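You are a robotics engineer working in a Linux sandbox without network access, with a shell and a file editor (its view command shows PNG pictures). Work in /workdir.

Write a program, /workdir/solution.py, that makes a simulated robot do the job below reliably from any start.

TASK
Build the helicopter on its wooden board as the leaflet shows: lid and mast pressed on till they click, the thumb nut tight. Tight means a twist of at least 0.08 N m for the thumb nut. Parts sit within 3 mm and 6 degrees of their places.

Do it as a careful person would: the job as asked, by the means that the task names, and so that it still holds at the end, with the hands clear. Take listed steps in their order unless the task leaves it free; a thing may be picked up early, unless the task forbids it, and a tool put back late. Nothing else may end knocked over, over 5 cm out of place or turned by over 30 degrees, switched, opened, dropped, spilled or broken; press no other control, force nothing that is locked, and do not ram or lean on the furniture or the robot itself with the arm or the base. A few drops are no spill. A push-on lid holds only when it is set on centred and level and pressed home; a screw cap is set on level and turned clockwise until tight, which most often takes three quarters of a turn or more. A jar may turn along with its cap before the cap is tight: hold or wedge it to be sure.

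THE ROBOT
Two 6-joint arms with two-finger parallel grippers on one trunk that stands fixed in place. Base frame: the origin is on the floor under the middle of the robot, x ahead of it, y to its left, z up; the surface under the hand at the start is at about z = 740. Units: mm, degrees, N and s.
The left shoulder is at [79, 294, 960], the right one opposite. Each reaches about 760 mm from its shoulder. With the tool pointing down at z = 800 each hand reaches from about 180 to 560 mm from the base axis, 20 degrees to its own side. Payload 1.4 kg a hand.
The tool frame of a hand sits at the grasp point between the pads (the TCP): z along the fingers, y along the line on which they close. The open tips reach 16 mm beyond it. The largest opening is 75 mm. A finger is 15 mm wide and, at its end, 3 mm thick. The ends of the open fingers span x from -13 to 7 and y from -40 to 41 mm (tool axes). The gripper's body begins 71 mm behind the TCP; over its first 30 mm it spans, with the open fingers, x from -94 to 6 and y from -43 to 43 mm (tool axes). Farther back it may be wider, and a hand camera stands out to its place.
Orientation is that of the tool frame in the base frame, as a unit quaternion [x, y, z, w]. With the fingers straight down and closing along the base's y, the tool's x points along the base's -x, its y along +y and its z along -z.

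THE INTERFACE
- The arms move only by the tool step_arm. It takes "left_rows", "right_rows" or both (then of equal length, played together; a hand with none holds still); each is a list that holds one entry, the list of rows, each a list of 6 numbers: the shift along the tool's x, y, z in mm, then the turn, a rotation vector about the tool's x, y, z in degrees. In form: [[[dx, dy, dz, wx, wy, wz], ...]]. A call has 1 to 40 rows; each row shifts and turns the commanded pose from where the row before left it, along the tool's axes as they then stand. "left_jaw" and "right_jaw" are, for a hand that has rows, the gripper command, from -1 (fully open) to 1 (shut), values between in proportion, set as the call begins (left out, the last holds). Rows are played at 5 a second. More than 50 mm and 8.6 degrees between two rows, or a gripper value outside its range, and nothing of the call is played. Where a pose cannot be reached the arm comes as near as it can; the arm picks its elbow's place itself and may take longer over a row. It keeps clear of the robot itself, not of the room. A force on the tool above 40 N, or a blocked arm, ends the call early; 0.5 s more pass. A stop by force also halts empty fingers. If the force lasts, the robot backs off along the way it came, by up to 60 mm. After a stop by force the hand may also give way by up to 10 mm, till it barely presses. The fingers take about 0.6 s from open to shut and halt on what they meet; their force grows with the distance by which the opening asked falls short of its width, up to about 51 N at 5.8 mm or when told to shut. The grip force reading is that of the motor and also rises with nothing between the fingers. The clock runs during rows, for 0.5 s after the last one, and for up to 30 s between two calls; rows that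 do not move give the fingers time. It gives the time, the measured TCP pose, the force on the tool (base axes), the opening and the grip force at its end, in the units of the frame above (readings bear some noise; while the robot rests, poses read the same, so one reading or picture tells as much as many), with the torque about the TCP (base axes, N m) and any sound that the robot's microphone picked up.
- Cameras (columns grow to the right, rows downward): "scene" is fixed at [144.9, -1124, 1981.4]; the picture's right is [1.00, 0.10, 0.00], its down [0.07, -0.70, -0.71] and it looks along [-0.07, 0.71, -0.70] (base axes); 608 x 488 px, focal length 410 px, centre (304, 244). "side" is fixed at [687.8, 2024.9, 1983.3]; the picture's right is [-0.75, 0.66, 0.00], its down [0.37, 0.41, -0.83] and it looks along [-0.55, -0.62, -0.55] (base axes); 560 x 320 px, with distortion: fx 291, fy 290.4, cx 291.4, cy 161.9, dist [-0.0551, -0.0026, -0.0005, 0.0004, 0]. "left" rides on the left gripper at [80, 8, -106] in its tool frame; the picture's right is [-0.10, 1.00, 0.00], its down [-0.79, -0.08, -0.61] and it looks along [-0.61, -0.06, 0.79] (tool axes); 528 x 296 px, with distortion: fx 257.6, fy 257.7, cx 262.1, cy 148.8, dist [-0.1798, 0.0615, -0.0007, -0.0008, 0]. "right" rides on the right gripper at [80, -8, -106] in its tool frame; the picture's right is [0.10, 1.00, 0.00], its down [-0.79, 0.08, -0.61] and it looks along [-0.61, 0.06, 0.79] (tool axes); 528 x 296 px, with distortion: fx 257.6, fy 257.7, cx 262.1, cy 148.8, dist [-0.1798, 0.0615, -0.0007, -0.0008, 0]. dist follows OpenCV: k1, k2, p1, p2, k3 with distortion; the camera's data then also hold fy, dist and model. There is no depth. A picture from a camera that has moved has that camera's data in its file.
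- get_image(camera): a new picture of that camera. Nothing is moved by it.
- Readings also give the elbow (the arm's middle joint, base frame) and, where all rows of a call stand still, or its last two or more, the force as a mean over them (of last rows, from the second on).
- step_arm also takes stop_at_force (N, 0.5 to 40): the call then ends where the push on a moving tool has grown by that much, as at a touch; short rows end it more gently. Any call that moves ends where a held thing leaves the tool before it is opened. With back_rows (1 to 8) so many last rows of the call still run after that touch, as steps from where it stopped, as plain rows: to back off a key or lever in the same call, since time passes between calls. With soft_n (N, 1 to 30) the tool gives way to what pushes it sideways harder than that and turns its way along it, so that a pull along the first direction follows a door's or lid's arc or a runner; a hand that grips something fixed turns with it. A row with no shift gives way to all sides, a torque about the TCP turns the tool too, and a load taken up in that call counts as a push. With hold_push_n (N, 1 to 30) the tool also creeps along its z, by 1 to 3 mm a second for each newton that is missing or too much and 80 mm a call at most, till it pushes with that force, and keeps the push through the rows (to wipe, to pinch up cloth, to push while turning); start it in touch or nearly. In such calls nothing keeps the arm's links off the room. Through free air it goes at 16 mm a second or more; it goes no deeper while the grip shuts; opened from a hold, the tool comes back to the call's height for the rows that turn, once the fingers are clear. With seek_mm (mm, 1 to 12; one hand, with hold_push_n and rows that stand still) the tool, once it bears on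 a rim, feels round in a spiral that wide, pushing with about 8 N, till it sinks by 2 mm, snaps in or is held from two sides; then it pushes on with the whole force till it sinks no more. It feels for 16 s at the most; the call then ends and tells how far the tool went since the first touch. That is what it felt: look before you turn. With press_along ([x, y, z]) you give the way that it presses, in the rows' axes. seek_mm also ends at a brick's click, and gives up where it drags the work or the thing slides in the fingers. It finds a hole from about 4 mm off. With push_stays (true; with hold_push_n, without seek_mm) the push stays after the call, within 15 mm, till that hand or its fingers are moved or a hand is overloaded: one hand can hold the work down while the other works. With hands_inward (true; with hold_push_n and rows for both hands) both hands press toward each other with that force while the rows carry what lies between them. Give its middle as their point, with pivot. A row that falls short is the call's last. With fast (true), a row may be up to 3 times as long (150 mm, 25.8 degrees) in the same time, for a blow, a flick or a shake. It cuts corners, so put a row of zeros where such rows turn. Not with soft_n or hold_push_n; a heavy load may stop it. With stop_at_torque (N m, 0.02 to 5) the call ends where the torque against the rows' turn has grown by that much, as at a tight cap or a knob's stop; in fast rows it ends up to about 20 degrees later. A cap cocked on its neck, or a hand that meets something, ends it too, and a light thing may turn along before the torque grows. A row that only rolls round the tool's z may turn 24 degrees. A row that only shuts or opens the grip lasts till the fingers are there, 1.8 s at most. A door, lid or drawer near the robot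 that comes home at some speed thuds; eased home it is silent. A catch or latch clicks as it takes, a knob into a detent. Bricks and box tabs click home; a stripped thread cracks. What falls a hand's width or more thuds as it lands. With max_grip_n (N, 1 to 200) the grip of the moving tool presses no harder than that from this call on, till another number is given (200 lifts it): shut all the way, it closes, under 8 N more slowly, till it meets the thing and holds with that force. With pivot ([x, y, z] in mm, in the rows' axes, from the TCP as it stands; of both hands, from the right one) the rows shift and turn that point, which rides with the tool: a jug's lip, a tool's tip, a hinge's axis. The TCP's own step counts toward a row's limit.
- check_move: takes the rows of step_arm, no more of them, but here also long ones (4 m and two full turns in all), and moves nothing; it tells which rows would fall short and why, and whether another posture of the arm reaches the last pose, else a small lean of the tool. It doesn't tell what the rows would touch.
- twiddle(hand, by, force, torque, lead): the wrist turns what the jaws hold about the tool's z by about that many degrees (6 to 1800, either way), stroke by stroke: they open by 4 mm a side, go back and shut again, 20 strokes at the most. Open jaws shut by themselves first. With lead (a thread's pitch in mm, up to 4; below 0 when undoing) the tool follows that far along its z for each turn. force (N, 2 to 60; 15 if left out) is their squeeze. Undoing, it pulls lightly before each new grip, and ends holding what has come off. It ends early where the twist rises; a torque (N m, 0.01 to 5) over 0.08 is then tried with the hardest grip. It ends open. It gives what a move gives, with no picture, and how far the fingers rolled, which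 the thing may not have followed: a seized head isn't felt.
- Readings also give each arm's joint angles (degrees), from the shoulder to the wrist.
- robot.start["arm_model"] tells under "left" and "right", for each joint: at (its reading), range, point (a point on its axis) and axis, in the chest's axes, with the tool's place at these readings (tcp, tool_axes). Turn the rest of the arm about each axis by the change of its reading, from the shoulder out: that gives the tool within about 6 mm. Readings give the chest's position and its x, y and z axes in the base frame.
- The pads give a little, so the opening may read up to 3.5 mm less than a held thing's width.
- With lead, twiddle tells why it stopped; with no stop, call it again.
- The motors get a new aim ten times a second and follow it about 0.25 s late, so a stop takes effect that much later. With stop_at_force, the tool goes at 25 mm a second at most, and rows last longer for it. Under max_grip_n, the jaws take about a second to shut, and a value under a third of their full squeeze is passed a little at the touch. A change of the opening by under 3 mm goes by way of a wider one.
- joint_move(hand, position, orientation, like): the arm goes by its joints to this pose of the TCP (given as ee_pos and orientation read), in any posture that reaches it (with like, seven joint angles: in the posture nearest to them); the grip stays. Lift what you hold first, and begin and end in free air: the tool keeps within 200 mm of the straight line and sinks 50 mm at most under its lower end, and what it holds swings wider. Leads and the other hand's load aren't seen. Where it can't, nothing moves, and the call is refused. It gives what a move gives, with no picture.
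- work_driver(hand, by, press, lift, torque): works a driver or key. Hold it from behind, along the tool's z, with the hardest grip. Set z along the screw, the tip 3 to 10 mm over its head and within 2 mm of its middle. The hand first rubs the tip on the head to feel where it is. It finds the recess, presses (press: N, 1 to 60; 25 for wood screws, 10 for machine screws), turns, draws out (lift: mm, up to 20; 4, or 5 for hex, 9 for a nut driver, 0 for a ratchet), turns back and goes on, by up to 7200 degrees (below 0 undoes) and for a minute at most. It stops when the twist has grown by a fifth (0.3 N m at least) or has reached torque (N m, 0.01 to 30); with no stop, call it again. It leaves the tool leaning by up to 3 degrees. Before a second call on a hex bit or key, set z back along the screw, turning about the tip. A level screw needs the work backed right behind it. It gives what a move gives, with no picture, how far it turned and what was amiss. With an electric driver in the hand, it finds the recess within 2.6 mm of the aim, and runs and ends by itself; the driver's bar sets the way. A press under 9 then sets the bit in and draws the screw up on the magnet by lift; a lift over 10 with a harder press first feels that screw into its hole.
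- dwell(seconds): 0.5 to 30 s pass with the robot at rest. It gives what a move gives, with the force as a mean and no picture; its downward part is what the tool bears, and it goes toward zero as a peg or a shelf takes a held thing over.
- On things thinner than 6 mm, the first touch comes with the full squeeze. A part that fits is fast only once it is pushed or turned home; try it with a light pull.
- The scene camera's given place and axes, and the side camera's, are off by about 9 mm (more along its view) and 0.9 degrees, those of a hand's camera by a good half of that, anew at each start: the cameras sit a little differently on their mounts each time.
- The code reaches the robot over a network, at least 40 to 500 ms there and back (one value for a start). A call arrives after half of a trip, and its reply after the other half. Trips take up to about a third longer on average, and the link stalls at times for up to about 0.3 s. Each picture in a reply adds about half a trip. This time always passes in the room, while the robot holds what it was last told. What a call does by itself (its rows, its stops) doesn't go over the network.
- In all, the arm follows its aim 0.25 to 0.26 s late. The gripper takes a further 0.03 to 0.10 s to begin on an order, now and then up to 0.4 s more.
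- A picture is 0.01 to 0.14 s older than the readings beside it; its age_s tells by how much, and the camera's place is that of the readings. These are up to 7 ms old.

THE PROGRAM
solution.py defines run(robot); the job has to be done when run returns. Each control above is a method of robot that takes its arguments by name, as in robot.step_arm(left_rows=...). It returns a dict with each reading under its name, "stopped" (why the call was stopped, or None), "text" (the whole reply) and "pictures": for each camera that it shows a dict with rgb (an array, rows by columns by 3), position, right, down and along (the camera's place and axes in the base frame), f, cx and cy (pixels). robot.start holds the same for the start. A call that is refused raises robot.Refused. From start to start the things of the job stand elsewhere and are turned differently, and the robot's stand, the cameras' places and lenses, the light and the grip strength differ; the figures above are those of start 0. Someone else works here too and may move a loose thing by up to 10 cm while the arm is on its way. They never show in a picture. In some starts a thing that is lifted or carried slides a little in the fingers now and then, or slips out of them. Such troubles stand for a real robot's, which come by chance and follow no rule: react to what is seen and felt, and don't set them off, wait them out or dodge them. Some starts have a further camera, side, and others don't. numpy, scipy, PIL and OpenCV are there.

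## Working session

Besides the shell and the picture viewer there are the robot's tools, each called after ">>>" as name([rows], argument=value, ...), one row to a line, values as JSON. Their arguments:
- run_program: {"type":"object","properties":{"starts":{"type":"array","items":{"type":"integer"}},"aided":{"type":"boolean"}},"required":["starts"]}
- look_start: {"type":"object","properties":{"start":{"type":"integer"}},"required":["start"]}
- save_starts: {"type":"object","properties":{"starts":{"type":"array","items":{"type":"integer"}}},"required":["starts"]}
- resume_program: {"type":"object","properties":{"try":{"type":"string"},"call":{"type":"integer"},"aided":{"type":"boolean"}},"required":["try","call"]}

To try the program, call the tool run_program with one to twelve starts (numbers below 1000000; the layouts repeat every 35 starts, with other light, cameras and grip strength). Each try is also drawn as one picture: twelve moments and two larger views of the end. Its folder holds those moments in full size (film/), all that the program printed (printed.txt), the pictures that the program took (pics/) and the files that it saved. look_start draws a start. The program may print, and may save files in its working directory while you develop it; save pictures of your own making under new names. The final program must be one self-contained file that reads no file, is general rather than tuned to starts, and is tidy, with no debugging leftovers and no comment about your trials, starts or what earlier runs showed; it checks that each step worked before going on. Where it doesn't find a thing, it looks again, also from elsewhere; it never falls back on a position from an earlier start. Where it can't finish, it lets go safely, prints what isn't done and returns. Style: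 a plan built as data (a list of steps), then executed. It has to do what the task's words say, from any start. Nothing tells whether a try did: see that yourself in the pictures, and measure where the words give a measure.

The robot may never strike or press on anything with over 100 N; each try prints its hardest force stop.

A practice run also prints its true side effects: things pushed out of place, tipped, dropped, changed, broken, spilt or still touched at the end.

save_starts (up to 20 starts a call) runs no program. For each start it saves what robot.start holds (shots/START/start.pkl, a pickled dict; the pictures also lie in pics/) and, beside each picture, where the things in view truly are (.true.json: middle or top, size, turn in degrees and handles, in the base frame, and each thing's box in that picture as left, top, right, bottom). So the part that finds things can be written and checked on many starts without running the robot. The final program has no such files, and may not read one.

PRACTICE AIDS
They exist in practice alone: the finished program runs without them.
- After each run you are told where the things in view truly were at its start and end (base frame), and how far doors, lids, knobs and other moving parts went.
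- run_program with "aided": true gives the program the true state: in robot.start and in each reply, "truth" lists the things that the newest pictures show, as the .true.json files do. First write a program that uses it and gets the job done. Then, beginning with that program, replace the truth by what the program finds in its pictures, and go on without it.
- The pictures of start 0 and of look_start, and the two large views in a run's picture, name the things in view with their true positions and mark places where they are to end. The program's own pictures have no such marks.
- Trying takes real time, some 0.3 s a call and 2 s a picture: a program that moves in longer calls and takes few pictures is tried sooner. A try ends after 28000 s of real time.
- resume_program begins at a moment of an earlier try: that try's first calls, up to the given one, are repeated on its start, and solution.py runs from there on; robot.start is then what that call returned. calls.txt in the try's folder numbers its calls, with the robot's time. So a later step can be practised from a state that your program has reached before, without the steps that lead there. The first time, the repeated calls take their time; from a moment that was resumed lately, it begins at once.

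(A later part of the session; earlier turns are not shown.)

```bash
cd /workdir; cat src/i_route.py; cat src/h_bench.py
```

```text
# ---------------------------------------------------------------- choosing grasps

APPROACH, HOVER = 45.0, 22.0  # how far from a grasp, and from a first touch, travel ends
TIGHT, DRAG_OPENING = 1.6, 56
SHALLOWER = 2.5  # how much higher a toppled part is gripped

# How an arm holds a thing: the tool's pose on it, the width there, the axis in the tool about which it may roll,
# and whether that is firm enough for fitting; then by how much it is turned in its place, and how far it is let slide.
Hold = collections.namedtuple("Hold", "cost arm grasp width spindle firm spin drop", defaults=(0, 0))


def crowding(room):
    return np.inf if room < TIGHT else (max(7 - room, 0) / 4) ** 2


def cheapest(bounds, extra, tries=400):
    """The index with the least bound plus extra cost, and that sum; the extra is worked out only where it can matter."""
    best = np.inf, None
    for flat_index in np.argsort(bounds, axis=None)[:tries]:
        index = np.unravel_index(flat_index, bounds.shape)
        if bounds[index] >= best[0] - 0.25:
            break
        best = min(best, (bounds[index] + extra(*index), index), key=lambda pair: pair[0])
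    return best


class Options:
    """What each grasp of one arm on a thing costs, at the places where the thing is or may be."""

    def __init__(self, bench, arm, thing, step, goal, afresh=False, coming=()):
        self.arm, self.thing, self.step, self.kind = arm, thing, step, thing.kind
        self.fixtures, self.goals = bench.fixtures(thing) + list(coming), np.array([goal] if thing.guided else thing.kind.twins(goal))
        self.tower = [(shape, T) for shape, T in self.fixtures if T[2, 3] > TABLE + 95 and not thing.guided]
        self.giver = None if afresh else bench.holding(thing)
        if self.giver is arm:
            self.grasps, self.width, self.spindle, self.firm = (np.array([v]) for v in (inv(thing.local), *arm.hold[3:6]))
            self.cost, self.taking = np.zeros((2, 1))
        else:
            kind = thing.kind
            self.grasps, self.width, self.spindle, self.firm, self.cost = kind.grasps, kind.width, kind.spindle, kind.firm, kind.cost
            if thing.toppled and not afresh:
                closing, up = kind.grasps[:, :3, 1], thing.T[2, :3]
                self.grasps = kind.grasps.copy()
                self.grasps[:, :3, 3] += SHALLOWER * (up - closing * (closing @ up)[:, None])
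            self.taking = self.strain(thing.T, 0 if self.giver or thing.guided else thing.lift) + arm.shunning(thing.T @ self.grasps)
        costs = [self.strain(T, step.depth + HOVER) + self.lean(T) + arm.shunning(T @ self.grasps) for T in self.goals]
        self.fitting = np.where(self.firm, costs, np.inf)
        for name in ("take_room", "fit_room", "takers", "fitters"):
            setattr(self, name, functools.lru_cache(None)(getattr(self, name)))

    def lean(self, T):
        return (1 + (T @ self.grasps)[:, 2, 2]) * 3

    def strain(self, T, lift, which=slice(None)):
        """The strain of the grasps with the thing at a pose or a stack of them, on the way in, and lifted."""
        tools = T[..., None, :, :] @ self.grasps[which]
        cost = self.arm.strain(tools)
        good = np.isfinite(cost)
        others = [tools[good] @ pose(-APPROACH * UP), pose(lift * UP) @ tools[good]]
        cost[good] = np.max([cost[good], *(0.5 * self.arm.strain(other) for other in others)], axis=0)
        return cost

    def own_room(self, g):
        return 0.0 if self.giver is self.arm else self.kind.grasp_room(g)

    def way_room(self, T, g, slack, obstacles):
        room = 7.0
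        for d in (0, 15, APPROACH):
            if room >= TIGHT:
                room = self.arm.room_at(backed(T @ self.grasps[g], d), self.width[g] + slack, obstacles, reach=room)
        return room

    def take_room(self, g):
        if self.giver is self.arm or self.own_room(g):
            return self.own_room(g)
        if self.giver:
            return crowding(self.way_room(self.thing.T, g, PICK_SLACK, self.fixtures + self.giver.bodies()[:5]) - 2)
        return self.place_room(self.thing.T, g)

    def place_room(self, T, g):
        """The cost of a grasp at a place away from the board; the arm should pass the mast and the rotors with room to spare."""
        cost, tool, room = crowding(self.way_room(T, g, PICK_SLACK, self.fixtures)), T @ self.grasps[g], 40.0
        if self.tower and np.isfinite(cost):
            for near in (tool, backed(tool, APPROACH), raised(tool, 50), raised(tool, 110)):
                room = clearance(gripper(near, self.width[g]) + self.arm.links(np.nan_to_num(self.arm.tool.roughly_for(near))), self.tower, room)
        return cost + ((40 - room) / 8) ** 2

    def fit_room(self, twin, g):
        """The cost of putting the thing in its place, and from how high above it the jaws let it slide down."""
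        best, T = (np.inf, 0), self.goals[twin]
        entering = raised(T, self.step.depth) @ self.grasps[g]
        if not self.own_room(g) and self.arm.room_at(entering, self.width[g], self.fixtures, reach=2) >= TIGHT:
            for drop in (0, 3, 6, 9, 12, 16, 20, 25, 30):
                if drop <= self.step.drop and drop / 12 < best[0]:
                    best = min(best, (drop / 12 + crowding(self.way_room(raised(T, drop), g, RELEASE_SLACK, self.fixtures)), drop))
        return best

    def hold(self, cost, g, *fitting):
        return Hold(cost, self.arm, self.grasps[g], self.width[g], self.spindle[g], self.firm[g], *fitting)

    def direct(self):
        """The best grasp that serves both for taking the thing and for fitting it."""
        cost, index = cheapest(self.fitting + self.taking + self.cost,
                               lambda twin, g: self.take_room(g) + (self.fit_room(twin, g)[0] if np.isfinite(self.take_room(g)) else 0), 3000)
        return self.hold(cost, index[1], index[0] * (self.kind.period or 15), self.fit_room(*index)[1]) if index else None

    def shortlist(self, bounds, extra, count=24, apart=0.19):
        """These options, some of their best grasps that differ well from each other, and the costs of those."""
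        chosen, wanted = {}, np.isfinite(bounds)
        for g in np.argsort(bounds):
            if wanted[g] and len(chosen) < count and np.isfinite(extra(g)):
                chosen[g] = bounds[g] + extra(g)
                wanted &= np.abs((self.grasps - self.grasps[g])[:, :3] * (1, 1, 1, 0.02)).max((1, 2)) > apart
        return self, np.array(list(chosen), int), np.array(list(chosen.values()))

    def takers(self):
        count = 24 if self.kind.stands and not self.thing.toppled else 80
        return self.shortlist(self.taking + self.cost, self.take_room, count, 0.19 if self.kind.stands else 0.33)

    def fitters(self):
        return self.shortlist(self.fitting.min(0) + self.cost, lambda g: self.fit_room(self.fitting[:, g].argmin(), g)[0])

    def righters(self):
        """Grasps by which the thing can be stood up from the way it has fallen."""
        lying = self.thing.fallen @ self.grasps
        tilt = np.maximum(self.grasps[:, 2, 2], lying[:, 2, 2]) + 1
        bounds = np.where((np.abs(lying[:, 2, 1]) < 0.15) & (tilt < 0.5), self.cost + 10 * tilt, np.inf)
        return self.shortlist(bounds + np.minimum(self.fitting.min(0), 6), self.own_room, 16, 0.1)

    def carriers(self):
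        """Grasps from which the thing can be passed on."""
        mixed = np.random.default_rng(0).random(len(self.cost))
        askew = np.abs(self.spindle[:, 2]) if not self.kind.stands else 0
        return self.shortlist(np.where(askew < 0.6, self.cost / 4 + mixed, np.inf), self.own_room, 48, 0.45)


def table_places(bench, thing, rests, coming=()):
    """Free places on the table, within the spread of the things as they stood at first."""
    corner, cell = np.array([-100.0, -1000.0]), 4.0
    free = np.ones((500, 350), np.uint8)
    for shape, T in bench.fixtures(thing) + list(coming):
        cv2.fillConvexPoly(free, cv2.convexHull(((apply(T, shape.corners)[:, :2] - corner) / cell).astype(np.int32)), 0)
    room = cell * cv2.distanceTransform(free, cv2.DIST_L2, 5)
    (x0, y0), (x1, y1) = np.clip(bench.spread + [[22], [-22]], (215, -560), (560, 560))
    places = np.array([flat(x, y, TABLE, yaw) @ rest for x in np.arange(x0, x1, 30) for y in np.arange(y0, y1, 35)
                       for yaw in range(0, 360, 20) for rest in rests])
    outline = np.c_[thing.shape.skin[::8], np.ones(len(thing.shape.skin[::8]))]
    u, v = ((places[:, :2] @ outline.T - corner[:, None]) / cell).astype(int).transpose(1, 0, 2)
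    return places[room[v, u].min(1) > 28]


def resting_place(bench, arm):
    """A place on the table where an arm can lay its load down."""
    places, fixtures = table_places(bench, arm.load, [*arm.load.kind.rests, arm.load.fallen]), bench.fixtures()
    tools, opening = places @ inv(arm.load.local), arm.hold.width + PICK_SLACK
    _, index = cheapest(arm.strain(tools) + arm.strain(tools @ pose(-APPROACH * UP)) + tools[:, 2, 2],
                        lambda k: crowding(min(arm.room_at(backed(tools[k], d), opening, fixtures) for d in (0, APPROACH))), 3000)
    if index is None:
        raise Trouble(f"there is no place to lay the {arm.load.name} down")
    return places[index]


def air_places():
    turns = Rotation.random(250, random_state=0).as_matrix()
    return np.array([pose((x, y, z), R) @ pose((-45, 0, -60)) for x, y, z in ((270, 0, 930), (330, 0, 1000), (250, 0, 1040)) for R in turns])


@functools.lru_cache(None)
def hands_apart(grasp, width, other_grasp, other_width):
    """The room between two hands on one thing, also while one of them comes or goes."""
    A, B = (np.frombuffer(g).reshape(4, 4) for g in (grasp, other_grasp))
    room = 20.0
    for a, b in ((0, 0), (0, 25), (25, 0)):
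        if room > 12:
            room = clearance(gripper(backed(A, a), width + PICK_SLACK), gripper(backed(B, b), other_width + PICK_SLACK), room)
    return room


def relay_bounds(givers, takers, places):
    """The least cost for each place, each grasp of a first shortlist and each of a second."""
    (first, a, a_cost), (second, b, b_cost) = givers, takers
    lift = 25 * first.kind.stands
    bounds = (first.strain(places, lift, a) + a_cost)[:, :, None] + (second.strain(places, lift, b) + b_cost)[:, None] + 4
    if not first.kind.stands:
        for i, j in np.argwhere(np.isfinite(bounds).any(0)):
            room = hands_apart(first.grasps[a[i]].tobytes(), first.width[a[i]], second.grasps[b[j]].tobytes(), second.width[b[j]])
            bounds[:, i, j] += crowding(room - 13)
    return bounds


def relay(givers, takers, places):
    """From two shortlists: the best grasp of a first arm, a place to bring the thing to, and the grasp that takes it on there."""
    (first, a, _), (second, b, _) = givers, takers

    @functools.lru_cache(None)
    def room(options, place, g):
        return options.place_room(places[place], g)

    def extra(place, i, j):
        cost = room(first, place, a[i]) + room(second, place, b[j])
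        if np.isfinite(cost) and not first.kind.stands:
            tool = places[place] @ first.grasps[a[i]]
            giver = gripper(tool, first.width[a[i]]) + first.arm.links(first.arm.tool.roughly_for(tool))
            cost += crowding(second.way_room(places[place], b[j], PICK_SLACK, giver) - 5)
        return cost

    cost, index = cheapest(relay_bounds(givers, takers, places), extra, 3000)
    return index and (first.hold(cost, a[index[1]]), places[index[0]], second.hold(cost, b[index[2]]))


def leading_to(options, takers, places):
    """A shortlist of grasps from which one of another shortlist can take over."""
    _, grasps, costs = options.carriers()
    costs = relay_bounds((options, grasps, costs), takers, places).min((0, 2), initial=np.inf)
    best = np.argsort(costs)[:min(14, np.isfinite(costs).sum())]
    return options, grasps[best], costs[best]


def next_move(bench, thing, step, goal, coming=()):
    """The grasp with which the thing goes on; unless it goes straight to its goal, also where and how it is taken over.
    The coming bodies are those that will have been built up before it goes there. No grasp tells that it is out of reach."""
    options = [Options(bench, arm, thing, step, goal) for arm in bench.arms]
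    giver, stands = bench.holding(thing), thing.kind.stands
    if thing.parent is bench.room and stands and not thing.toppled and not any(len(o.takers()[1]) for o in options):
        return None, None, None
    afresh = {o: Options(bench, o.arm, thing, step, goal, True, coming) if o.arm is giver or coming else o for o in options}
    direct = [(afresh[o] if coming else o).direct() for o in options
              if thing.oriented and not (giver and (coming or stands and giver is not o.arm))]
    moves = [(hold._replace(cost=hold.cost - 4 * (hold.arm is giver)), None, None) for hold in direct if hold]
    if min((hold.cost for hold, *_ in moves), default=np.inf) > 8 + 20 * thing.relays and not thing.guided:
        places = table_places(bench, thing, thing.kind.rests, coming) if stands else air_places()
        pairs = [(a, b) for a in options for b in options if giver in (None, a.arm) and (stands or a is not b)]
        onward = {o: afresh[o].fitters() for o in options}
        for _ in range(3):
            moves += filter(None, [relay(a.takers(), onward[b], places) for a, b in pairs])
            if moves:
                break
            onward = {a: afresh[a].carriers() if stands else leading_to(afresh[a], onward[b], places) for a, b in (options, options[::-1])}
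        if stands and thing.fallen[2, 2] < 0.9 and thing.relays < 4 and min((hold.cost for hold, *_ in moves), default=np.inf) > 20:
            places = table_places(bench, thing, [thing.fallen])
            moves += filter(None, [relay(a.takers(), afresh[b].righters(), places) for a, b in pairs])
    if not moves:
        raise Trouble(f"no grasp of the {thing.name} is within reach")
    return min(moves, key=lambda move: move[0].cost)


def shy_of(T, distance):
    return raised(backed(T, distance), distance)


def drag_holds(kind):
    """Tool poses on a thing for dragging it, and their costs.
    A ring takes the lowest fingertip in its hole; other things are gripped askew, and turn as the jaws close."""
    if kind.period:
        rows = [(pose(apply(g, PAD) + 2 * UP, turn((0, 0, skew)) @ g[:3, :3] @ turn((0, 0, roll))) @ pose(-PAD), abs(skew) / 6 + abs(roll) / 3)
                for skew in (-42, -36, -28, -15, 0, 15, 28, 36, 42) for roll in (-12, -6, 0, 6, 12) for g in kind.grasps if g[2, 2] < 0]
    else:
        hole, corners = (kind.shape.corners[:, 2].max() - 1.5) * UP, jaws(DRAG_OPENING).corners
        turns = [turn((0, 0, heading)) @ turn((0, -lean, 0)) @ DOWN @ turn((0, 0, roll))
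                 for heading in range(0, 360, 6) for lean in range(30, 81, 4) for roll in (-110, -90, -70, 70, 90, 110)]
        rows = [(pose(hole - R @ corners[(corners @ R[2]).argmin()], R), R[2, 2] + 1) for R in turns]
    return map(np.array, zip(*rows))


def drag_for(bench, thing):
    """The arm, its tool's pose on a thing, and the shifts by which the thing can be dragged nearer to that shoulder."""
    holds, costs = drag_holds(thing.kind)
    tools, fixtures, body = thing.T @ holds, bench.fixtures(thing), [(thing.shape, thing.T)]

    def drag(a, k):
        arm = bench.arms[a]
        if any(arm.room_at(shy_of(tools[k], d), DRAG_OPENING, fixtures + body * bool(d or thing.kind.period), reach=4) < 2.5 for d in (0, 12, 30)):
            return np.inf, []
        inward, lines = unit((arm.chain.point[0] - thing.T[:3, 3]) * (1, 1, 0)), []
        for veer in (0, -30, 30, -60, 60):
            shifts = list(itertools.takewhile(lambda shift: arm.room_at(shifted(tools[k], shift), DRAG_OPENING, fixtures, reach=4) >= 2.5
                                              and clearance([(thing.shape, shifted(thing.T, shift))], fixtures) > 8,
                                              [distance * turn((0, 0, veer)) @ inward for distance in range(0, 61, 6)]))
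            if len(shifts) > 4:
                lines.append(((60 - shifts[-1] @ inward) / 10, shifts))
        return min(lines, key=lambda line: line[0], default=(np.inf, []))

    _, index = cheapest(np.array([arm.strain(tools) + arm.shunning(tools) + costs for arm in bench.arms]), lambda a, k: drag(a, k)[0], 3000)
    if index is None:
        raise Trouble(f"the {thing.name} is out of reach")
    return bench.arms[index[0]], holds[index[1]], drag(*index)[1]


# ---------------------------------------------------------------- looking and travelling

INVENTORY = ["board", "holder", "leaflet", "fuselage", "lid", "mast", "red rotor", "blue rotor", "panel", "nut",
             *2 * ["cell", "spacer"], *4 * ["leg"]]
MATCHED, SURPRISING = 0.3, 40.0
REACHING = np.array([1, 1, 1, 0.6, 0.5, 0.4])  # how far each joint swings the hand, compared with the first


class Bench:
    """Both arms and all things."""

    def __init__(self, robot):
        self.room, self.sounds = Room(), collections.Counter()
        self.arms = [Arm(robot, self.room, hand, self.sounds) for hand in ("left", "right")]
        self.things = [Thing(self.room, name) for name in INVENTORY]
        self.board, self.holder, self.leaflet = self.things[:3]
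        self.hints = collections.defaultdict(list)
        for leg, y in zip(self.things[-4:], HOLDER_PEGS):
            leg.put(self.holder, flat(0, y, 0), (0.4, 0.4, 0.2, 0.5, 0.3, 1.5))
            leg.known = True

    def named(self, name):
        return [t for t in self.things if t.name == name]

    def other(self, arm):
        return self.arms[1 - self.arms.index(arm)]

    def latched(self):
        """How many catches have clicked and not popped open again."""
        return self.sounds["snap"] - self.sounds["pop"]

    def holding(self, thing):
        return next((arm for arm in self.arms if arm.load is thing), None)

    def carrier(self, thing):
        """The holder for a leg that hangs on it, else the thing itself."""
        return self.holder if thing.parent is self.holder else thing

    def placed(self):
        return [t for t in self.things if t.known and (t.parent is not self.holder or self.holder.known)]

    def resting(self, *but):
        return [t for t in self.placed() if t not in but and not self.holding(t)]

    def unsure(self, name):
        return [t for t in self.named(name) if t.match < SURE and not t.built and not self.holding(t)]

    def note_spread(self):
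        """Notes how far the things spread in x and y, since the table reaches at least that far."""
        feet = np.vstack([apply(t.T, t.shape.corners[t.shape.corners[:, 2] < 6]) for t in self.resting(self.leaflet)])
        self.spread = np.array([feet.min(0), feet.max(0)])[:, :2]

    def fixtures(self, *but):
        return [(t.shape, t.T) for t in self.resting(*but)]

    def robot_screens(self, arm, T, opening):
        return [(*body, 1.5) for body in gripper(T, opening)[:1] + self.other(arm).bodies()[:5]] + [(BEAM, np.eye(4), -6)]

    def screens(self, arm, thing, T, opening):
        """All that may hide a thing from the camera of an arm whose tool is at T."""
        return self.robot_screens(arm, T, opening) + [(t.shape, t.T, 0.3) for t in self.placed() if t not in (thing, self.leaflet)]

    def trial(self, arm, thing, expected, leeway):
        """Fits a thing in the arm's last picture, near a pose and with some leeway over its doubt."""
        arm.view.T, screens = arm.camera.T, self.screens(arm, thing, arm.tool.T, arm.opening)
        return Fit(arm.view, thing.shape, expected, thing.doubt(arm.camera) + leeway @ leeway.T, screens)

    def fit(self, arm, thing):
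        """Fits a thing and takes it in if it matches. None tells that too little of it shows."""
        fit = self.trial(arm, thing, thing.T, carry(pose(-thing.shape.middle)) * (0.8, 0.8, 0.8, 0.3, 0.3, 0.5))
        if fit.seen < 18:
            return None
        if fit.match < MATCHED or fit.surprise > SURPRISING:
            thing.match = 0.0
            return False
        thing.take_in(arm.camera, fit)
        return True

    def study(self, arm, *wanted):
        """Fits the things in the arm's last picture, the best known first. Tells for each wanted one whether it is there."""
        near = [t for t in self.placed() if t is not self.leaflet
                and (t in wanted or norm(t.T[:3, 3] - arm.view.T[:3, 3]) < 400 + t.shape.radius)]
        found = {t: self.fit(arm, t) for t in sorted(near, key=lambda t: np.trace(t.doubt(self.room)) / t.shape.radius ** 2)}
        return [found.get(t) for t in wanted]

    def look(self, arm, *wanted):
        arm.picture()
        return self.study(arm, *wanted)

    def learn_mount(self, arm):
        """Finds the open fingers in a picture, which tells how the arm's camera sits."""
        arm.picture()
        for _ in range(2):
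            arm.view.T = arm.camera.T
            expected = arm.tool.T
            fit = Fit(arm.view, jaws(round(arm.opening)), expected, arm.tool.doubt(arm.camera))
            if fit.match > MATCHED:
                arm.tool.observe(arm.camera, inv(arm.view.T) @ expected, fit.info, fit.pull)
                return

    def path(self, arm, T, opening, spare=18.0):
        """Joint readings by way of which the arm gets to a tool pose with room to spare, or None."""
        obstacles = self.fixtures() + self.other(arm).bodies()
        load = [(arm.load.shape, arm.load.local)] if arm.load else []
        ends, rng = np.array([arm.q, arm.tool.readings_for(T)]), np.random.default_rng(0)
        if not arm.chain.margin(ends[1]) > 0:
            return None
        rooms = np.array([arm.room_at(arm.tool.at(q), opening, obstacles, load) for q in ends])
        if rooms[1] < 0.5:
            return None

        def free(q):
            needed = min(spare, *(rooms - 1 + np.abs(q - ends).max(1) * spare / 26))
            return needed < 0 or arm.room_at(arm.tool.at(q), opening, obstacles, load, needed) >= needed

        def clear(A, B):
            shares = np.linspace(0, 1, int(np.abs((B - A) * REACHING).max() * 6 / spare) + 3)[1:-1]
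            return all(free(A + s * (B - A)) for s in rng.permutation(shares))

        stops = [arm.tool.readings_for(arm.home)] + [np.r_[q[0], -15, 85, 75, 90, q[5]] for q in ends]
        for q in ends:
            tool = arm.tool.at(q)
            inward = unit((arm.chain.point[0] - tool[:3, 3]) * (1, 1, 0))
            stops += [arm.tool.roughly_for(shifted(tool, up * UP + pull * inward)) for up in (35, 90, 170) for pull in (-50, 0, 50, 120)]
            stops += [arm.tool.roughly_for(backed(tool, d)) for d in (50, 120)]
        shares = np.clip(rng.uniform(-0.5, 1.5, (60, 6)), 0, 1)
        stops += list(ends[0] + shares * (ends[1] - ends[0]) + rng.normal((0, -10, -10, 0, 0, 0), 12, (60, 6)))
        stops = np.vstack([ends, *(q for q in stops if arm.chain.margin(q) > 4)])
        lengths, good = np.linalg.norm((stops[:, None] - stops) * REACHING, axis=2) + 8, {(0, 0), (1, 1)}
        for _ in range(400):
            before, route = dijkstra(lengths, indices=0, return_predecessors=True)[1], [1]
            while route[0] > 0:
                route.insert(0, before[route[0]])
            if route[0] < 0:
                break
            for a, b in [*zip(route, route), *zip(route, route[1:])]:
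                if (a, b) in good or (free(stops[a]) if a == b else clear(stops[a], stops[b])):
                    good.add((a, b))
                else:
                    lengths[slice(None) if a == b else a, b] = np.inf
                    break
            else:
                return list(stops[route[1:]])
        return None

    def travel(self, arm, T, opening=None):
        """Takes the tool to a pose through free air; the other arm makes way if it has to."""
        width = arm.opening if opening is None else opening
        path = self.path(arm, T, width)
        if path is None and not self.other(arm).load and T is not arm.home:
            self.park(self.other(arm))
            path = self.path(arm, T, width)
        path = path or self.path(arm, T, width, 8.0)
        if path is None:
            raise Trouble(f"the {arm.hand} arm finds no free way")
        self.follow(arm, path, opening)

    def follow(self, arm, path, opening):
        """Goes along a path. The jaws move on the way, or at its end if they have no room where it begins."""
        cramped = opening is not None and arm.room_at(arm.tool.T, max(opening, arm.opening), self.fixtures(), reach=4) < 4
        arm.steer(path, 0.7 if arm.load else 1.0, rest=2, opening=None if cramped else opening)
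        if cramped:
            arm.jaws(opening)

    def make_way(self, arm, T):
        """Parks an empty arm if it is close to where the other one is to go."""
        other = self.other(arm)
        if not arm.load and clearance(arm.bodies(), gripper(T, WIDEST) + other.links(other.tool.readings_for(T)), 45) < 45:
            self.park(arm)

    def park(self, arm):
        if norm(gap(arm.tool.T, arm.home)) > 30:
            self.travel(arm, arm.home)

    def watch(self, arm, point, subjects, across, keep_off, distances=(185, 225, 275, 340), rises=(12, 22, 34, 48, 62)):
        """Takes an empty hand to where its camera shows the subjects well, looking at a point from across a direction."""
        view, cameras, costs = copy.copy(arm.view), [], []
        for distance, heading, rise, roll in itertools.product(distances, range(0, 360, 15), rises, (-35, 0, 35)):
            sight = turn((0, 0, heading)) @ turn((0, rise, 0)) @ X
            level = unit(np.cross(UP, sight))
            R = np.c_[level, np.cross(sight, level), sight] @ turn((0, 0, roll)) @ turn((-12, 0, 0))
            cameras.append(pose(point - distance * sight, R))
            costs.append(distance / 90 + 3 * (unit(sight[:2]) @ unit(across[:2])) ** 2 + abs(rise - np.median(rises) + 6) / 30 + abs(roll) / 150)
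        tools = np.array(cameras) @ inv(arm.camera.local)
        costs = costs + 0.5 * arm.strain(tools)
        obstacles, best = self.fixtures() + self.other(arm).bodies() + keep_off, []
        for k in np.argsort(costs):
            if costs[k] > min(best, default=(20,))[0]:
                break
            if arm.room_at(tools[k], WIDEST, obstacles, reach=30) >= 25:
                view.T = cameras[k]
                shown = [len(Edges(view, t.shape, t.T, self.screens(arm, t, tools[k], WIDEST), 150).P) for t in subjects]
                shown = shown or [np.sum(~view.hidden(point + ring(30, 10), self.screens(arm, None, tools[k], WIDEST)))]
                best.append((costs[k] + sum(60 / (n + 5) for n in shown), k))
        for _, k in sorted(best)[:4]:
            path = self.path(arm, tools[k], WIDEST)
            if path:
                self.follow(arm, path, WIDEST)
                return True
        return False
```

```bash
cd /workdir; cat src/j_find.py; cat src/g_arm.py
```

```text
# ---------------------------------------------------------------- finding things

HUES = {"red": (-10, 10), "orange": (6, 23), "wood": (22, 40), "yellow": (35, 60), "green": (110, 150), "blue": (205, 235)}
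SEARCHED = np.array([[150.0, -700.0], [850.0, 700.0]])
CLUTTER = (Shape([], [box(1000, 1600, 0, 125, 660)], skin=50.0), pose(TABLE * UP))  # where things not yet found may stand
HINTED, CONFIRMED, FOUND, SURE = 0.36, 0.39, 0.49, 0.58  # how well a shape matches a picture


def table_grid(stride, area=SEARCHED):
    return np.mgrid[area[0, 0]:area[1, 0]:stride, area[0, 1]:area[1, 1]:stride, TABLE:TABLE + 1].reshape(3, -1).T


class Scan:
    """A picture, made ready for a search for things that rest on the table, or on the board if its pose is given."""

    def __init__(self, view, screens, board=None):
        self.view, self.screens, self.board, self.open = view, [], board, np.ones(view.rgb.shape[:2], bool)
        low, high = view.rgb.min(2), view.rgb.max(2)
        white = np.median(view.rgb[(low > 0.8 * high) & (high >= np.percentile(high, 55)) | (high == high.max())], axis=0)
        hue, saturation, value = cv2.split(cv2.cvtColor((view.rgb / white).astype(np.float32), cv2.COLOR_RGB2HSV))
        self.colours = {name: (np.abs(wrap(hue - (a + b) / 2)) < (b - a) / 2) & (saturation > 0.28) & (value > 0.22)
                        for name, (a, b) in HUES.items()}
        busy, pale = cv2.GaussianBlur(view.edge_map(0).max(0), (0, 0), 7) > 0.025, (saturation < 0.2) & (value > 0.42)
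        self.colours.update(pale=pale, light=pale & busy & (value > 0.6), dim=(saturation < 0.3) & busy & (value < 0.9),
                            dark=(saturation < 0.45) & (value < 0.5))
        self.cover(screens)

    def cover(self, screens):
        """Leaves out what lies behind the screens."""
        view = self.view
        pixels = np.mgrid[1:view.size[1]:3, 1:view.size[0]:3][::-1].transpose(1, 2, 0)
        hidden = view.hidden(view.on_plane(pixels, TABLE + 2), screens).reshape(pixels.shape[:2]).astype(np.uint8)
        self.open &= cv2.resize(cv2.dilate(hidden, np.ones((3, 3))), tuple(view.size), interpolation=cv2.INTER_NEAREST) == 0
        self.screens += screens

    def pixels(self, P):
        """The columns and rows of points, and which of them show."""
        uv = self.view.project(P)
        u, v = np.moveaxis(np.clip(uv + 0.5, 0, self.view.size - 1).astype(np.int32), -1, 0)
        return u, v, self.view.inside(uv) & self.open[v, u]

    def colour_share(self, marks, places, R):
        """For a thing at each of the places, the least share of any of its marks that has the right colour."""
        shares = [np.ones(len(places))]
        for colour, points in marks:
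            u, v, shown = self.pixels(places[:, None] + points @ R.T)
            shares.append(np.where(shown, self.colours[colour][v, u], 0.55).mean(1))
        return np.min(shares, axis=0)

    def edge_strength(self, kind, places, R, reach):
        """For a thing at each of the places, how clear the edges on its top are, and which of them show."""
        P, tangent = kind.shape.P[kind.probes] @ R.T, kind.shape.tangent[kind.probes] @ R.T
        u, v, shown = self.pixels(places[:, None] + P)
        middles = places[:, None] + P.mean(0)
        C, run = apply(inv(self.view.T), middles), tangent @ self.view.T[:3, :3]
        run = run[:, :2] - run[:, 2:] * C[..., :2] / C[..., 2:]
        layer = np.round(np.arctan2(run[..., 0], -run[..., 1]) * 8 / np.pi).astype(int) % 8
        return self.view.edge_map(reach)[layer, v, u], shown

    def proposals(self, kind, area):
        """The few poses within an area at which the picture looks most like a kind of thing."""
        radius = np.linalg.norm(kind.shape.corners[:, :2], axis=1).max()
        stride, reach = (2.0, 0) if radius < 15 else (3.0, 1) if radius < 70 else (5.0, 2)
        grid = table_grid(stride, area)
        if self.board is not None:
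            grid[:, 2] += BOARD_TOP * (np.abs(apply(inv(self.board), grid)[:, :2]).max(1) < 110)
        shown = (places[self.view.inside(self.view.project(places))] for places in portions(grid))
        likely = np.vstack([places[self.colour_share(kind.marks[:1], places, np.eye(3)) > 0.7] for places in shown])
        yaws, rows = np.linspace(0, kind.period, int(np.radians(kind.period) * radius / stride / 1.4) + 1, endpoint=False), []
        for yaw, places in itertools.product(yaws, portions(likely)):
            R = turn((0, 0, yaw))
            share = self.colour_share(kind.marks[1:], places, R)
            strength, shown = self.edge_strength(kind, places[share > 0.58], R, reach)
            scores = np.where(shown, strength, 0.1).mean(1) + 0.1 * share[share > 0.58]
            rows.append(np.c_[scores, places[share > 0.58], np.full(len(scores), yaw)])
        rows = np.vstack(rows)
        while len(rows):
            _, x, y, z, yaw = rows[rows[:, 0].argmax()]
            yield flat(x, y, z, yaw)
            alike = np.abs(wrap(rows[:, 4] - yaw, kind.period or 360)) < 30
            rows = rows[~alike | (np.hypot(rows[:, 1] - x, rows[:, 2] - y) > 15)]

    def verify(self, kind, T, slant):
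        """Fits a proposal, given how far the camera may be slanted."""
        sight = np.r_[kind.shape.middle - (inv(T) @ self.view.T)[:3, 3], 0, 0, 0]
        doubt = np.diag([2.0, 2.0, 1.0, 1 + slant, 1 + slant, 3.0]) ** 2 + np.outer(sight, sight) * (0.015 + 0.015 * slant) ** 2
        fit = Fit(self.view, kind.shape, T, doubt, self.screens)
        place, R = fit.T[None, :3, 3], fit.T[:3, :3]
        if self.edge_strength(kind, place, R, 0)[1].mean() < kind.showing or self.colour_share(kind.marks, place, R) < 0.6 or fit.seen < 20:
            fit.match = 0.0
        return T, fit

    def finds(self, kind, slant):
        """The proposals with their fits, the best first. Each is tried against the turned pose that looks almost the same."""
        tried = [max((self.verify(kind, T @ other, slant) for other in (np.eye(4), *kind.lookalikes)), key=lambda pair: pair[1].match)
                 for T in itertools.islice(self.proposals(kind, SEARCHED), 4)]
        return sorted((pair for pair in tried if pair[1].match > HINTED), key=lambda pair: -pair[1].match)

    def sheet_scores(self, places, yaw):
        """How much brighter than its surroundings the leaflet's rim would be at each of the places."""
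        light, sides = cv2.GaussianBlur(np.log(self.view.rgb.min(2) + 20), (0, 0), 1), []
        for inset in (6, -8):
            rim = [(210 - inset) * side * Y + height * SHEET_UP for side in (1, -1) for height in range(15, 200, 30)]
            rim += [y * Y + inset * SHEET_UP for y in range(-195, 196, 30)]
            u, v, shown = self.pixels(places[:, None] + apply(flat(0, 0, 2, yaw), rim))
            sides.append(np.where(shown, light[v, u], np.nan))
        return np.nan_to_num(np.clip(sides[0] - sides[1], -0.15, 0.15)).mean(1)


def overlap(shape, T, thing):
    """Whether a shape at a pose would be where a thing is."""
    D = inv(T) @ thing.T
    return min(shape.distance(apply(D, [thing.shape.middle]), 10), thing.shape.distance(apply(inv(D), [shape.middle]), 10)) < 6


def accept(bench, arm, name, T, fit):
    """Takes a find for one of the things of that name, unless it contradicts better ones."""
    ousted = [t for t in bench.resting(bench.leaflet) if overlap(KINDS[name].shape, T, t)]
    peers = [t for t in bench.unsure(name) if t.match < fit.match]
    if not peers or any(t.built or t.match >= fit.match for t in ousted):
        return
    thing = min(peers, key=lambda t: (t not in ousted, t.match, not t.known or norm(t.T[:3, 3] - T[:3, 3]) > 130, t.known))
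    for other in ousted:
        other.known, other.match = False, 0.0
    thing.lies_at(T, 60, 10)
    thing.take_in(arm.camera, fit)
    thing.oriented = name != "mast"


def appearance(bench, name):
    pegs = tuple(round(t.local[1, 3], 1) for t in bench.things if t.parent is bench.holder)
    return rack(pegs) if name == "holder" else KINDS[name]


def discover(bench, arm):
    """Takes a picture, and searches it for the things whose places are not sure."""
    bench.look(arm)
    view, names = arm.view, [name for name, kind in KINDS.items() if kind.marks and bench.unsure(name)]
    scan = Scan(view, bench.robot_screens(arm, arm.tool.T, arm.opening))
    covered = [t for t in bench.things if t is bench.leaflet or t.parent is bench.holder]
    for name in names:
        view.T = arm.camera.T
        sure = [t for t in bench.resting(*covered) if t.built or t.match >= SURE]
        scan.cover([(t.shape, t.T, 1.0) for t in sure])
        covered += sure
        slant = np.sqrt(np.diag(arm.camera.doubt(bench.room))[3:].min())
        for T, fit in scan.finds(appearance(bench, name), slant):
            if fit.match >= FOUND:
                accept(bench, arm, name, T, fit)
            else:
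                bench.hints[name].append((fit.match, *T[:3, 3]))
    view.T = arm.camera.T
    return scan


def face(bench, spot, across=None, distances=(275, 340, 400, 470)):
    """Takes an empty hand to look at a spot from above, and the other one out of the way. Tells which arm it is, if any."""
    for arm in sorted(bench.arms, key=lambda arm: -arm.outward * spot[1]):
        if not bench.other(arm).load:
            bench.park(bench.other(arm))
        if not arm.load and bench.watch(arm, spot, [], arm.view.T[:3, 2] if across is None else across, [CLUTTER], distances, (34, 48, 62)):
            return arm
    return None


def lookouts(bench, thing):
    """Faces one spot after another: where a thing was last, where pictures have hinted at it, and then all over the table."""
    spots = [apply(thing.T, thing.shape.middle)] * (2 if thing.T[2, 3] else 0)
    spots += [np.array(hint[1:]) for hint in sorted(bench.hints.pop(thing.name, []))[:-4:-1]]
    middle = (spots + [SEARCHED.mean(0)])[0][:2]
    spots += sorted(table_grid(220, SEARCHED + [[70, 150], [0, 0]]), key=lambda spot: norm(spot[:2] - middle))
    for x, y, _ in spots:
        arm = face(bench, np.array([x, y, TABLE]))
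        if arm:
            yield arm, np.array([x, y])


# A guess at where a part lies: how well it matches, its posture's kind, the pose of that, the part's pose in it,
# and whether it leans on something.
Guess = collections.namedtuple("Guess", "match kind T rest leans", defaults=(False,))


class Recovery:
    """The search for a thing that has been moved or has fallen. What one picture suggests is checked from another side."""
    LEVEL, LEANING, BETWEEN_PICTURES = (np.diag(s) ** 2 for s in ((3, 3, 1, 1, 1, 3), (8, 8, 8, 8, 8, 8), (1.5, 1.5, 1.5, 0.5, 0.5, 0.5)))

    def __init__(self, bench, thing):
        self.bench, self.thing, self.checked = bench, thing, []

    def others(self):
        return [t for t in self.bench.resting(self.thing, self.bench.leaflet) if self.thing not in t.bases() and (t.built or t.match > HINTED)]

    def scan(self, arm):
        bench, arm.view.T = self.bench, arm.camera.T
        screens = [(t.shape, t.T, 1.0) for t in self.others() if t is not bench.board]
        return Scan(arm.view, bench.robot_screens(arm, arm.tool.T, arm.opening) + screens, bench.board.T if bench.board in self.others() else None)

    def free(self, kind, T, depth):
        """Whether a kind of thing at a pose would reach into no other thing by more than a depth."""
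        return all(t.shape.distance(apply(inv(t.T) @ T, kind.shape.skin), 1) > -depth for t in self.others())

    def guesses(self, scan, spot, radius):
        """The best guesses within a radius of a spot."""
        found = []
        for kind, rest in postures(self.thing.name, appearance(self.bench, self.thing.name)):
            proposals = itertools.islice(scan.proposals(kind, spot + np.array([[-radius], [radius]])), 40)
            free = itertools.islice((T for T in proposals if self.free(kind, T, 9)), 4)
            for T, other in itertools.product(free, (np.eye(4), *kind.lookalikes)):
                found.append(Guess(scan.verify(kind, T @ other, 0.2)[1].match, kind, T @ other, rest))
        return sorted((guess for guess in found if guess.match > MATCHED), key=lambda guess: -guess.match)

    def weigh(self, guess, first, second):
        """A guess with the lesser of its matches in two pictures, when it is fitted to both."""
        T, doubt, matches = guess.T, self.LEANING if guess.leans else self.LEVEL, []
        for scan in (second, first, second):
            fit = Fit(scan.view, guess.kind.shape, T, doubt, scan.screens)
            T, doubt = fit.T, np.linalg.inv(np.linalg.inv(doubt) + fit.info) + self.BETWEEN_PICTURES
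            matches.append(fit.match * (fit.seen >= 20))
        match = (2 * min(matches[1:]) + max(matches[1:])) / 3 * (min(matches[1:]) > MATCHED and self.free(guess.kind, T, 4))
        return guess._replace(match=match, T=T if guess.leans else flat(*T[:2, 3], guess.T[2, 3], yaw_of(T)))

    def check(self, first, guesses, spot):
        """Looks at a spot from another side, and takes the guess there that suits both pictures best, if it suits them well."""
        arm = face(self.bench, np.r_[spot, TABLE], np.r_[spot, TABLE] - first.view.T[:3, 3], (225, 275, 340, 400))
        if arm:
            self.bench.look(arm)
            second = self.scan(arm)
            guesses = [guess for guess in guesses if norm(guess.T[:2, 3] - spot) < 40][:6] + self.guesses(second, spot, 40)[:6]
            guesses += [guess._replace(leans=True) for guess in guesses if guess.rest[2, 2] < 0.9]
            upright = 0.15 if self.thing.known and not self.thing.toppled else 0.03
            best = max((self.weigh(guess, first, second) for guess in guesses), key=lambda g: g.match + upright * g.rest[2, 2] - 0.07 * g.leans)
            if best.match > CONFIRMED + 0.07 * best.leans:
                self.adopt(best)
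                self.bench.fit(arm, self.thing)

    def adopt(self, guess):
        """Takes a guess for the thing's pose. Of two ends that are alike, the one toward the robot counts as its top."""
        thing, rest, T = self.thing, guess.rest, guess.T @ guess.rest
        if rest[2, 2] > 0.9:
            rest = max(thing.kind.twins(rest), key=lambda twin: (T @ twin)[:3, 0] @ thing.T[:3, 0])
        elif FALLS[thing.name].reversible and T[:2, 2] @ (T[:2, 3] - (0, np.clip(T[1, 3], -300, 300))) > 0:
            rest = rest @ pose(2 * thing.shape.middle[2] * UP, turn((180, 0, 0)))
        thing.lies_at(guess.T @ rest, 3, 4)
        thing.loosen(np.full(6, 3.0 * guess.leans), pose(thing.shape.middle))
        thing.fallen = rest if rest[2, 2] > -0.9 else postures(thing.name, thing.kind)[1][1]
        thing.relays, thing.oriented = 0, thing.name != "mast"

    def search(self, arm, spot):
        """Searches the arm's last picture round a spot. It checks two places at most, and no place more than twice in all."""
        first = self.scan(arm)
        guesses, earlier = self.guesses(first, spot, 150), len(self.checked)
        for guess in guesses:
            near = [norm(guess.T[:2, 3] - place) < 30 for place in self.checked]
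            if self.thing.match < MATCHED and len(near) < earlier + 2 and sum(near) < 2 and not any(near[earlier:]):
                self.checked.append(guess.T[:2, 3])
                self.check(first, guesses, guess.T[:2, 3])


def find(bench, thing):
    """Looks for a thing until it is found."""
    recovery = Recovery(bench, thing)
    for arm, spot in lookouts(bench, thing):
        bench.look(arm)
        if thing.match < HINTED:
            thing.match = 0.0
            recovery.search(arm, spot)
        if thing.match > MATCHED:
            return
    raise Missing(f"the {thing.name} is nowhere to be seen")


def orient(bench, mast):
    """Finds how the mast's square socket is turned, which shows only from low down."""
    socket = apply(mast.T, (0, 0, 8))
    for arm in sorted(bench.arms, key=lambda arm: -arm.outward * socket[1]):
        if not arm.load and bench.watch(arm, socket, [mast], np.zeros(3), [], (150, 185, 225, 275, 340), (8, 14, 20, 26)):
            if not bench.look(arm, mast)[0]:
                mast.match = 0.0
                raise Trouble("the mast is not where it was")
            arm.view.T, screens = arm.camera.T, bench.screens(arm, mast, arm.tool.T, arm.opening)
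            poses = [mast.T @ flat(0, 0, 0, yaw) for yaw in range(-45, 45, 9)]
            fits = [Fit(arm.view, MAST_FOOT, T, np.diag([0.5, 0.5, 0.5, 0.3, 0.3, 4]) ** 2, screens, T) for T in poses]
            mast.rename(flat(0, 0, 0, yaw_of(inv(mast.T) @ max(fits, key=lambda fit: fit.match).T)))
            break
    mast.oriented = True


# Where a left tool stands to look over its half of the table: x, y, z, heading, and lean away from the shoulder.
OUTLOOKS = [(340, 130, 960, -25, 0), (430, 80, 940, -25, 12), (215, 130, 935, -60, -10), (440, 300, 960, 0, 8),
            (225, 300, 940, 0, -16), (370, 470, 955, 15, 3), (190, 460, 940, 55, -12)]


def outlook(arm, x, y, z, heading, lean):
    return pose((x, y * arm.outward, z), turn((0, 0, heading * arm.outward)) @ turn((0, -lean, 0)) @ DOWN)


def survey(bench, _step):
    """Looks over the table with both hands' cameras, and finds all things."""
    places, yaws = table_grid(8, np.array([[450, -400], [880, 300]])), range(-14, 15, 2)
    sheet_scores = np.zeros((len(yaws), len(places)))
    for arm in bench.arms:
        bench.park(arm)
        bench.learn_mount(arm)
    for arm in bench.arms:
        for number, place in enumerate(OUTLOOKS):
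            opening = WIDEST if number < 2 else 0
            path = bench.path(arm, outlook(arm, *place), opening)
            if path:
                bench.follow(arm, path, opening)
                if opening:
                    bench.learn_mount(arm)
                scan = discover(bench, arm)
                if scan.view.T[0, 2] > 0.4:
                    sheet_scores += [scan.sheet_scores(places, yaw) for yaw in yaws]
        bench.park(arm)
    yaw, place = np.unravel_index(sheet_scores.argmax(), sheet_scores.shape)
    bench.leaflet.lies_at(flat(*places[place], yaws[yaw]), 0, 0)
    for thing in bench.things:
        if thing.kind.marks and thing.match < HINTED:
            for arm, _ in lookouts(bench, thing):
                discover(bench, arm)
                if thing.match > HINTED:
                    break
    if not bench.board.known:
        raise Trouble("the board is not found")
    bench.note_spread()
    return True


# ---------------------------------------------------------------- arms


class Trouble(Exception):
    """Something did not go as planned."""


class Missing(Trouble):
    """A thing is not found anywhere on the table."""


class Slip(Trouble):
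    """A load has left the jaws."""


def reading(reply, hand):
    return pose(reply[hand + "_ee_pos"], Rotation.from_quat(reply[hand + "_orientation"]).as_matrix())


def camera_pose(picture):
    return pose(picture["position"], Rotation.from_matrix(np.c_[picture["right"], picture["down"], picture["along"]]).as_matrix())


class Arm:
    """An arm with its gripper and camera. It aims at true poses, by way of the joint readings that they take."""

    def __init__(self, robot, room, hand, sounds):
        start = robot.start
        self.robot, self.hand, self.chain, self.sounds = robot, hand, Chain(start, hand), sounds
        self.command, self.lead = reading(start, hand), np.zeros(6)  # the lead is what the command needs over the reading
        self.in_step = True  # whether the robot's own commanded pose is known to be this one
        self.tool = Tool(room, self.chain, self.chain.inverse(self.command))
        self.mount = inv(self.command) @ camera_pose(start["pictures"][hand])
        self.camera = Frame(self.tool, self.mount, (3.5, 3.5, 6, 0.5, 0.5, 0.5))
        self.view = View(start["pictures"][hand], self.camera.T)
        self.opening, self.load, self.hold = start[hand + "_gripper_width"], None, None
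        self.force = np.array(start[hand + "_ft_force"])
        self.failures = []
        self.outward = np.sign(self.chain.point[0, 1])
        self.home = pose((285, 450 * self.outward, 1005), turn((0, 0, 35 * self.outward)) @ turn((0, -12, 0)) @ DOWN)

    @property
    def q(self):
        return self.tool.q

    def read(self, T):
        q = self.chain.inverse(T)
        if not np.isnan(q).any():
            self.tool.read(q)

    def call(self, control, **arguments):
        """Calls one of the robot's controls, and counts the catches that are heard to snap in or pop open."""
        try:
            reply = getattr(self.robot, control)(**arguments)
        except self.robot.Refused as refusal:
            self.command, self.in_step = self.chain.forward(self.q), False
            raise Trouble(f"a call was refused: {refusal}") from refusal
        self.sounds.update({sound: str(reply.get("heard")).count(sound) for sound in ("snap", "pop")})
        return reply

    def picture(self):
        picture = self.call("get_image", camera=self.hand)["pictures"][self.hand]
        self.read(camera_pose(picture) @ inv(self.mount))
        self.view = View(picture, self.camera.T)
        return self.view

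    def check_grip(self):
        """Makes sure that the jaws still hold their load."""
        if self.load and self.opening < self.hold.width - 4.5:
            thing, self.load = self.load, None
            thing.ride(thing.room)
            thing.known, thing.guided, thing.match = False, False, 0.0
            raise Slip(f"the {thing.name} has slipped out of the jaws")

    def play(self, path, opening=None, rest=1, learn=0.6, **options):
        """Commands joint readings, one for each row. In free air it learns from where the arm comes to rest."""
        if not (self.chain.margin(np.reshape(path, (-1, 6))) > -3).all():
            raise Trouble(f"the {self.hand} arm cannot reach")
        if opening is not None:
            options[self.hand + "_jaw"] = float(np.clip(1 - 2 * opening / WIDEST, -1, 1))
        rows = []
        for q in path:
            start, self.command = self.command, self.chain.forward(q) @ step_of(self.lead)
            count = int((np.linalg.norm(gap(start, self.command).reshape(2, 3), axis=1) / (49, 8.4)).max()) + 1
            poses = [blend(start, self.command, k / count) for k in range(count + 1)]
            rows += [gap(A, B).tolist() for A, B in zip(poses, poses[1:])]
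        rows += [[0.0] * 6] * rest
        for first in range(0, len(rows), 40):
            reply = self.call("step_arm", **{self.hand + "_rows": [rows[first:first + 40]]}, **options)
            now = reading(reply, self.hand)
            self.read(now)
            self.opening, self.force = reply[self.hand + "_gripper_width"], np.array(reply[self.hand + "_ft_force"])
            short = next((value for key, value in reply.items() if "out of reach" in key), None)
            halted = short or reply["stopped"] or "seek_mm" in options
            if halted:
                self.command, self.lead, self.in_step = now, np.zeros(6), False
            self.check_grip()
            if short or halted and not options.keys() & {"seek_mm", "stop_at_torque"}:
                raise Trouble(f"the {self.hand} arm was stopped: {short or reply['stopped']}")
            if halted:
                return reply["stopped"]
        lag = gap(now, self.command)
        if learn and not self.in_step:
            self.command, self.in_step = now, norm(self.force) < 8
        elif learn and (norm(lag[:3]) > 12 or norm(lag[3:]) > 4):
            self.in_step = False
            raise Trouble(f"the {self.hand} arm is held back by {norm(lag[:3]):.0f} mm")
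        else:
            self.lead += learn * (lag - self.lead)

    def steer(self, stops, pace=1.0, **options):
        """Goes by way of joint readings, easing into and out of each."""
        path = []
        for here, there in zip([self.q, *stops], stops):
            if not self.chain.margin(there) > -3:
                raise Trouble(f"the {self.hand} arm cannot reach")
            line = [self.chain.forward(here + s * (there - here)) for s in np.linspace(0, 1, 7)]
            steps = np.array([gap(A, B) for A, B in zip(line, line[1:])]).reshape(6, 2, 3)
            count = int(np.ceil(max((6 * np.linalg.norm(steps, axis=2) / (42, 7.5)).max(), np.abs(there - here).max() / 8) / pace))
            speeds = np.r_[0.3, 0.7, np.ones(count - 2), 0.7, 0.3] if count > 1 else np.ones(1)
            path += [here + s * (there - here) for s in np.cumsum(speeds) / speeds.sum()]
        self.lead *= 0.3
        self.play(path, **options)

    def glide(self, T, stride=8.0, **options):
        """Moves the tool in a straight line, by so many millimetres for each row."""
        start, miss = self.tool.T, gap(self.tool.T, T)
        count = int(max(norm(miss[:3]), 3 * norm(miss[3:])) / stride) + 1
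        self.play([self.tool.readings_for(blend(start, T, (k + 1) / count)) for k in range(count)], **options)

    def settle(self, T, within=1.2):
        """Glides to a pose, and nudges the tool if its pads come to rest too far off. It eases off what it comes down on."""
        free, lead = self.force[2], self.lead.copy()
        for _ in range(3):
            if norm(apply(self.tool.T, PAD) - apply(T, PAD)) > within or norm(gap(self.tool.T, T)[3:]) > 1.5:
                self.glide(T)
                if self.force[2] - free > 8:
                    self.lead = lead
                    return self.glide(raised(T, self.tool.T[2, 3] - T[2, 3] + 1), learn=0)

    def wiggle(self, start, rise, sway=2.2):
        """Moves up or down from a pose while swaying to all sides, so that a part on a peg or rod does not bind."""
        lean = start[:3, 2] * (1, 1, 0)
        forth = unit(lean + 0.01 * X)
        sways = [s * sway * way for way in (forth, np.cross(UP, forth)) for s in (1, 0, -1, 0)]
        count = 4 * int(np.ceil(max(abs(rise) / 6, 2)))
        shifts = [rise * (k + 1) / count * UP + np.sign(rise) * 2 * lean + sways[k % 8] for k in range(count)]
        self.play([self.tool.readings_for(shifted(start, d)) for d in shifts], learn=0)

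    def bear_down(self, force, *poses):
        """Commands the joints so far past each of the poses that the pads push straight down there with a force."""
        torques = self.chain.torques(self.q, apply(self.tool.T, PAD), -force * UP)
        self.play([self.tool.readings_for(T) + np.degrees(torques / STIFFNESS) for T in poses], learn=0)

    def seek(self, width):
        """Feels round with the load, which stands on a rim, and pushes it lightly into the hole."""
        self.play([], rest=2, hold_push_n=3, seek_mm=width, press_along=(-self.tool.T[2, :3]).tolist())

    def jaws(self, opening, force=200):
        self.play([], opening, rest=4, learn=0, max_grip_n=force)

    def links(self, q):
        shift = self.tool.parent.T @ inv(self.tool.foot)
        return list(zip(self.chain.links, shift @ self.chain.moves(q + self.tool.errors[:6])[1:4]))

    def bodies(self):
        """All that moves with the arm, as it stands."""
        return gripper(self.tool.T, self.opening) + self.links(self.q) + ([(self.load.shape, self.load.T)] if self.load else [])

    def strain(self, T):
        """A cost for each of a stack of tool poses, which grows toward the ends of the joints' travel."""
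        margin = self.chain.margin(self.tool.roughly_for(T))
        return np.where(margin > 5, (np.maximum(24 - margin, 0) / 12) ** 2, np.inf)

    @contextlib.contextmanager
    def trying(self, T):
        """Notes a tool pose as one to shun if what is done there fails."""
        try:
            yield
        except Trouble:
            self.failures.append(T)
            raise

    def shunning(self, T):
        """A cost for each of a stack of tool poses, which is high near those that have failed."""
        return sum(4 * np.exp(-(((T - failed)[:, :3] * (3, 3, 3, 0.025)) ** 2).sum((1, 2))) for failed in self.failures)

    def room_at(self, T, opening, obstacles, load=(), reach=20.0):
        """How much room the arm has, up to the reach, with its tool at a pose. The load is in the tool's frame."""
        q = self.tool.roughly_for(T)
        if not self.chain.margin(q) > -2:
            return -1.0
        hand, links = gripper(T, opening) + [(shape, T @ local) for shape, local in load], self.links(q)
        reach = min(reach, *(apply(P, shape.corners)[:, 2].min() - TABLE for shape, P in hand + links[2:]))
        trunk = [(TRUNK, self.tool.parent.T @ inv(self.tool.foot))]
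        for bodies, others in ((hand + links, obstacles), (hand + links[2:], trunk), (hand, links[:1])):
            reach = clearance(bodies, others, reach) if reach > 0 else -1.0
        return reach
```

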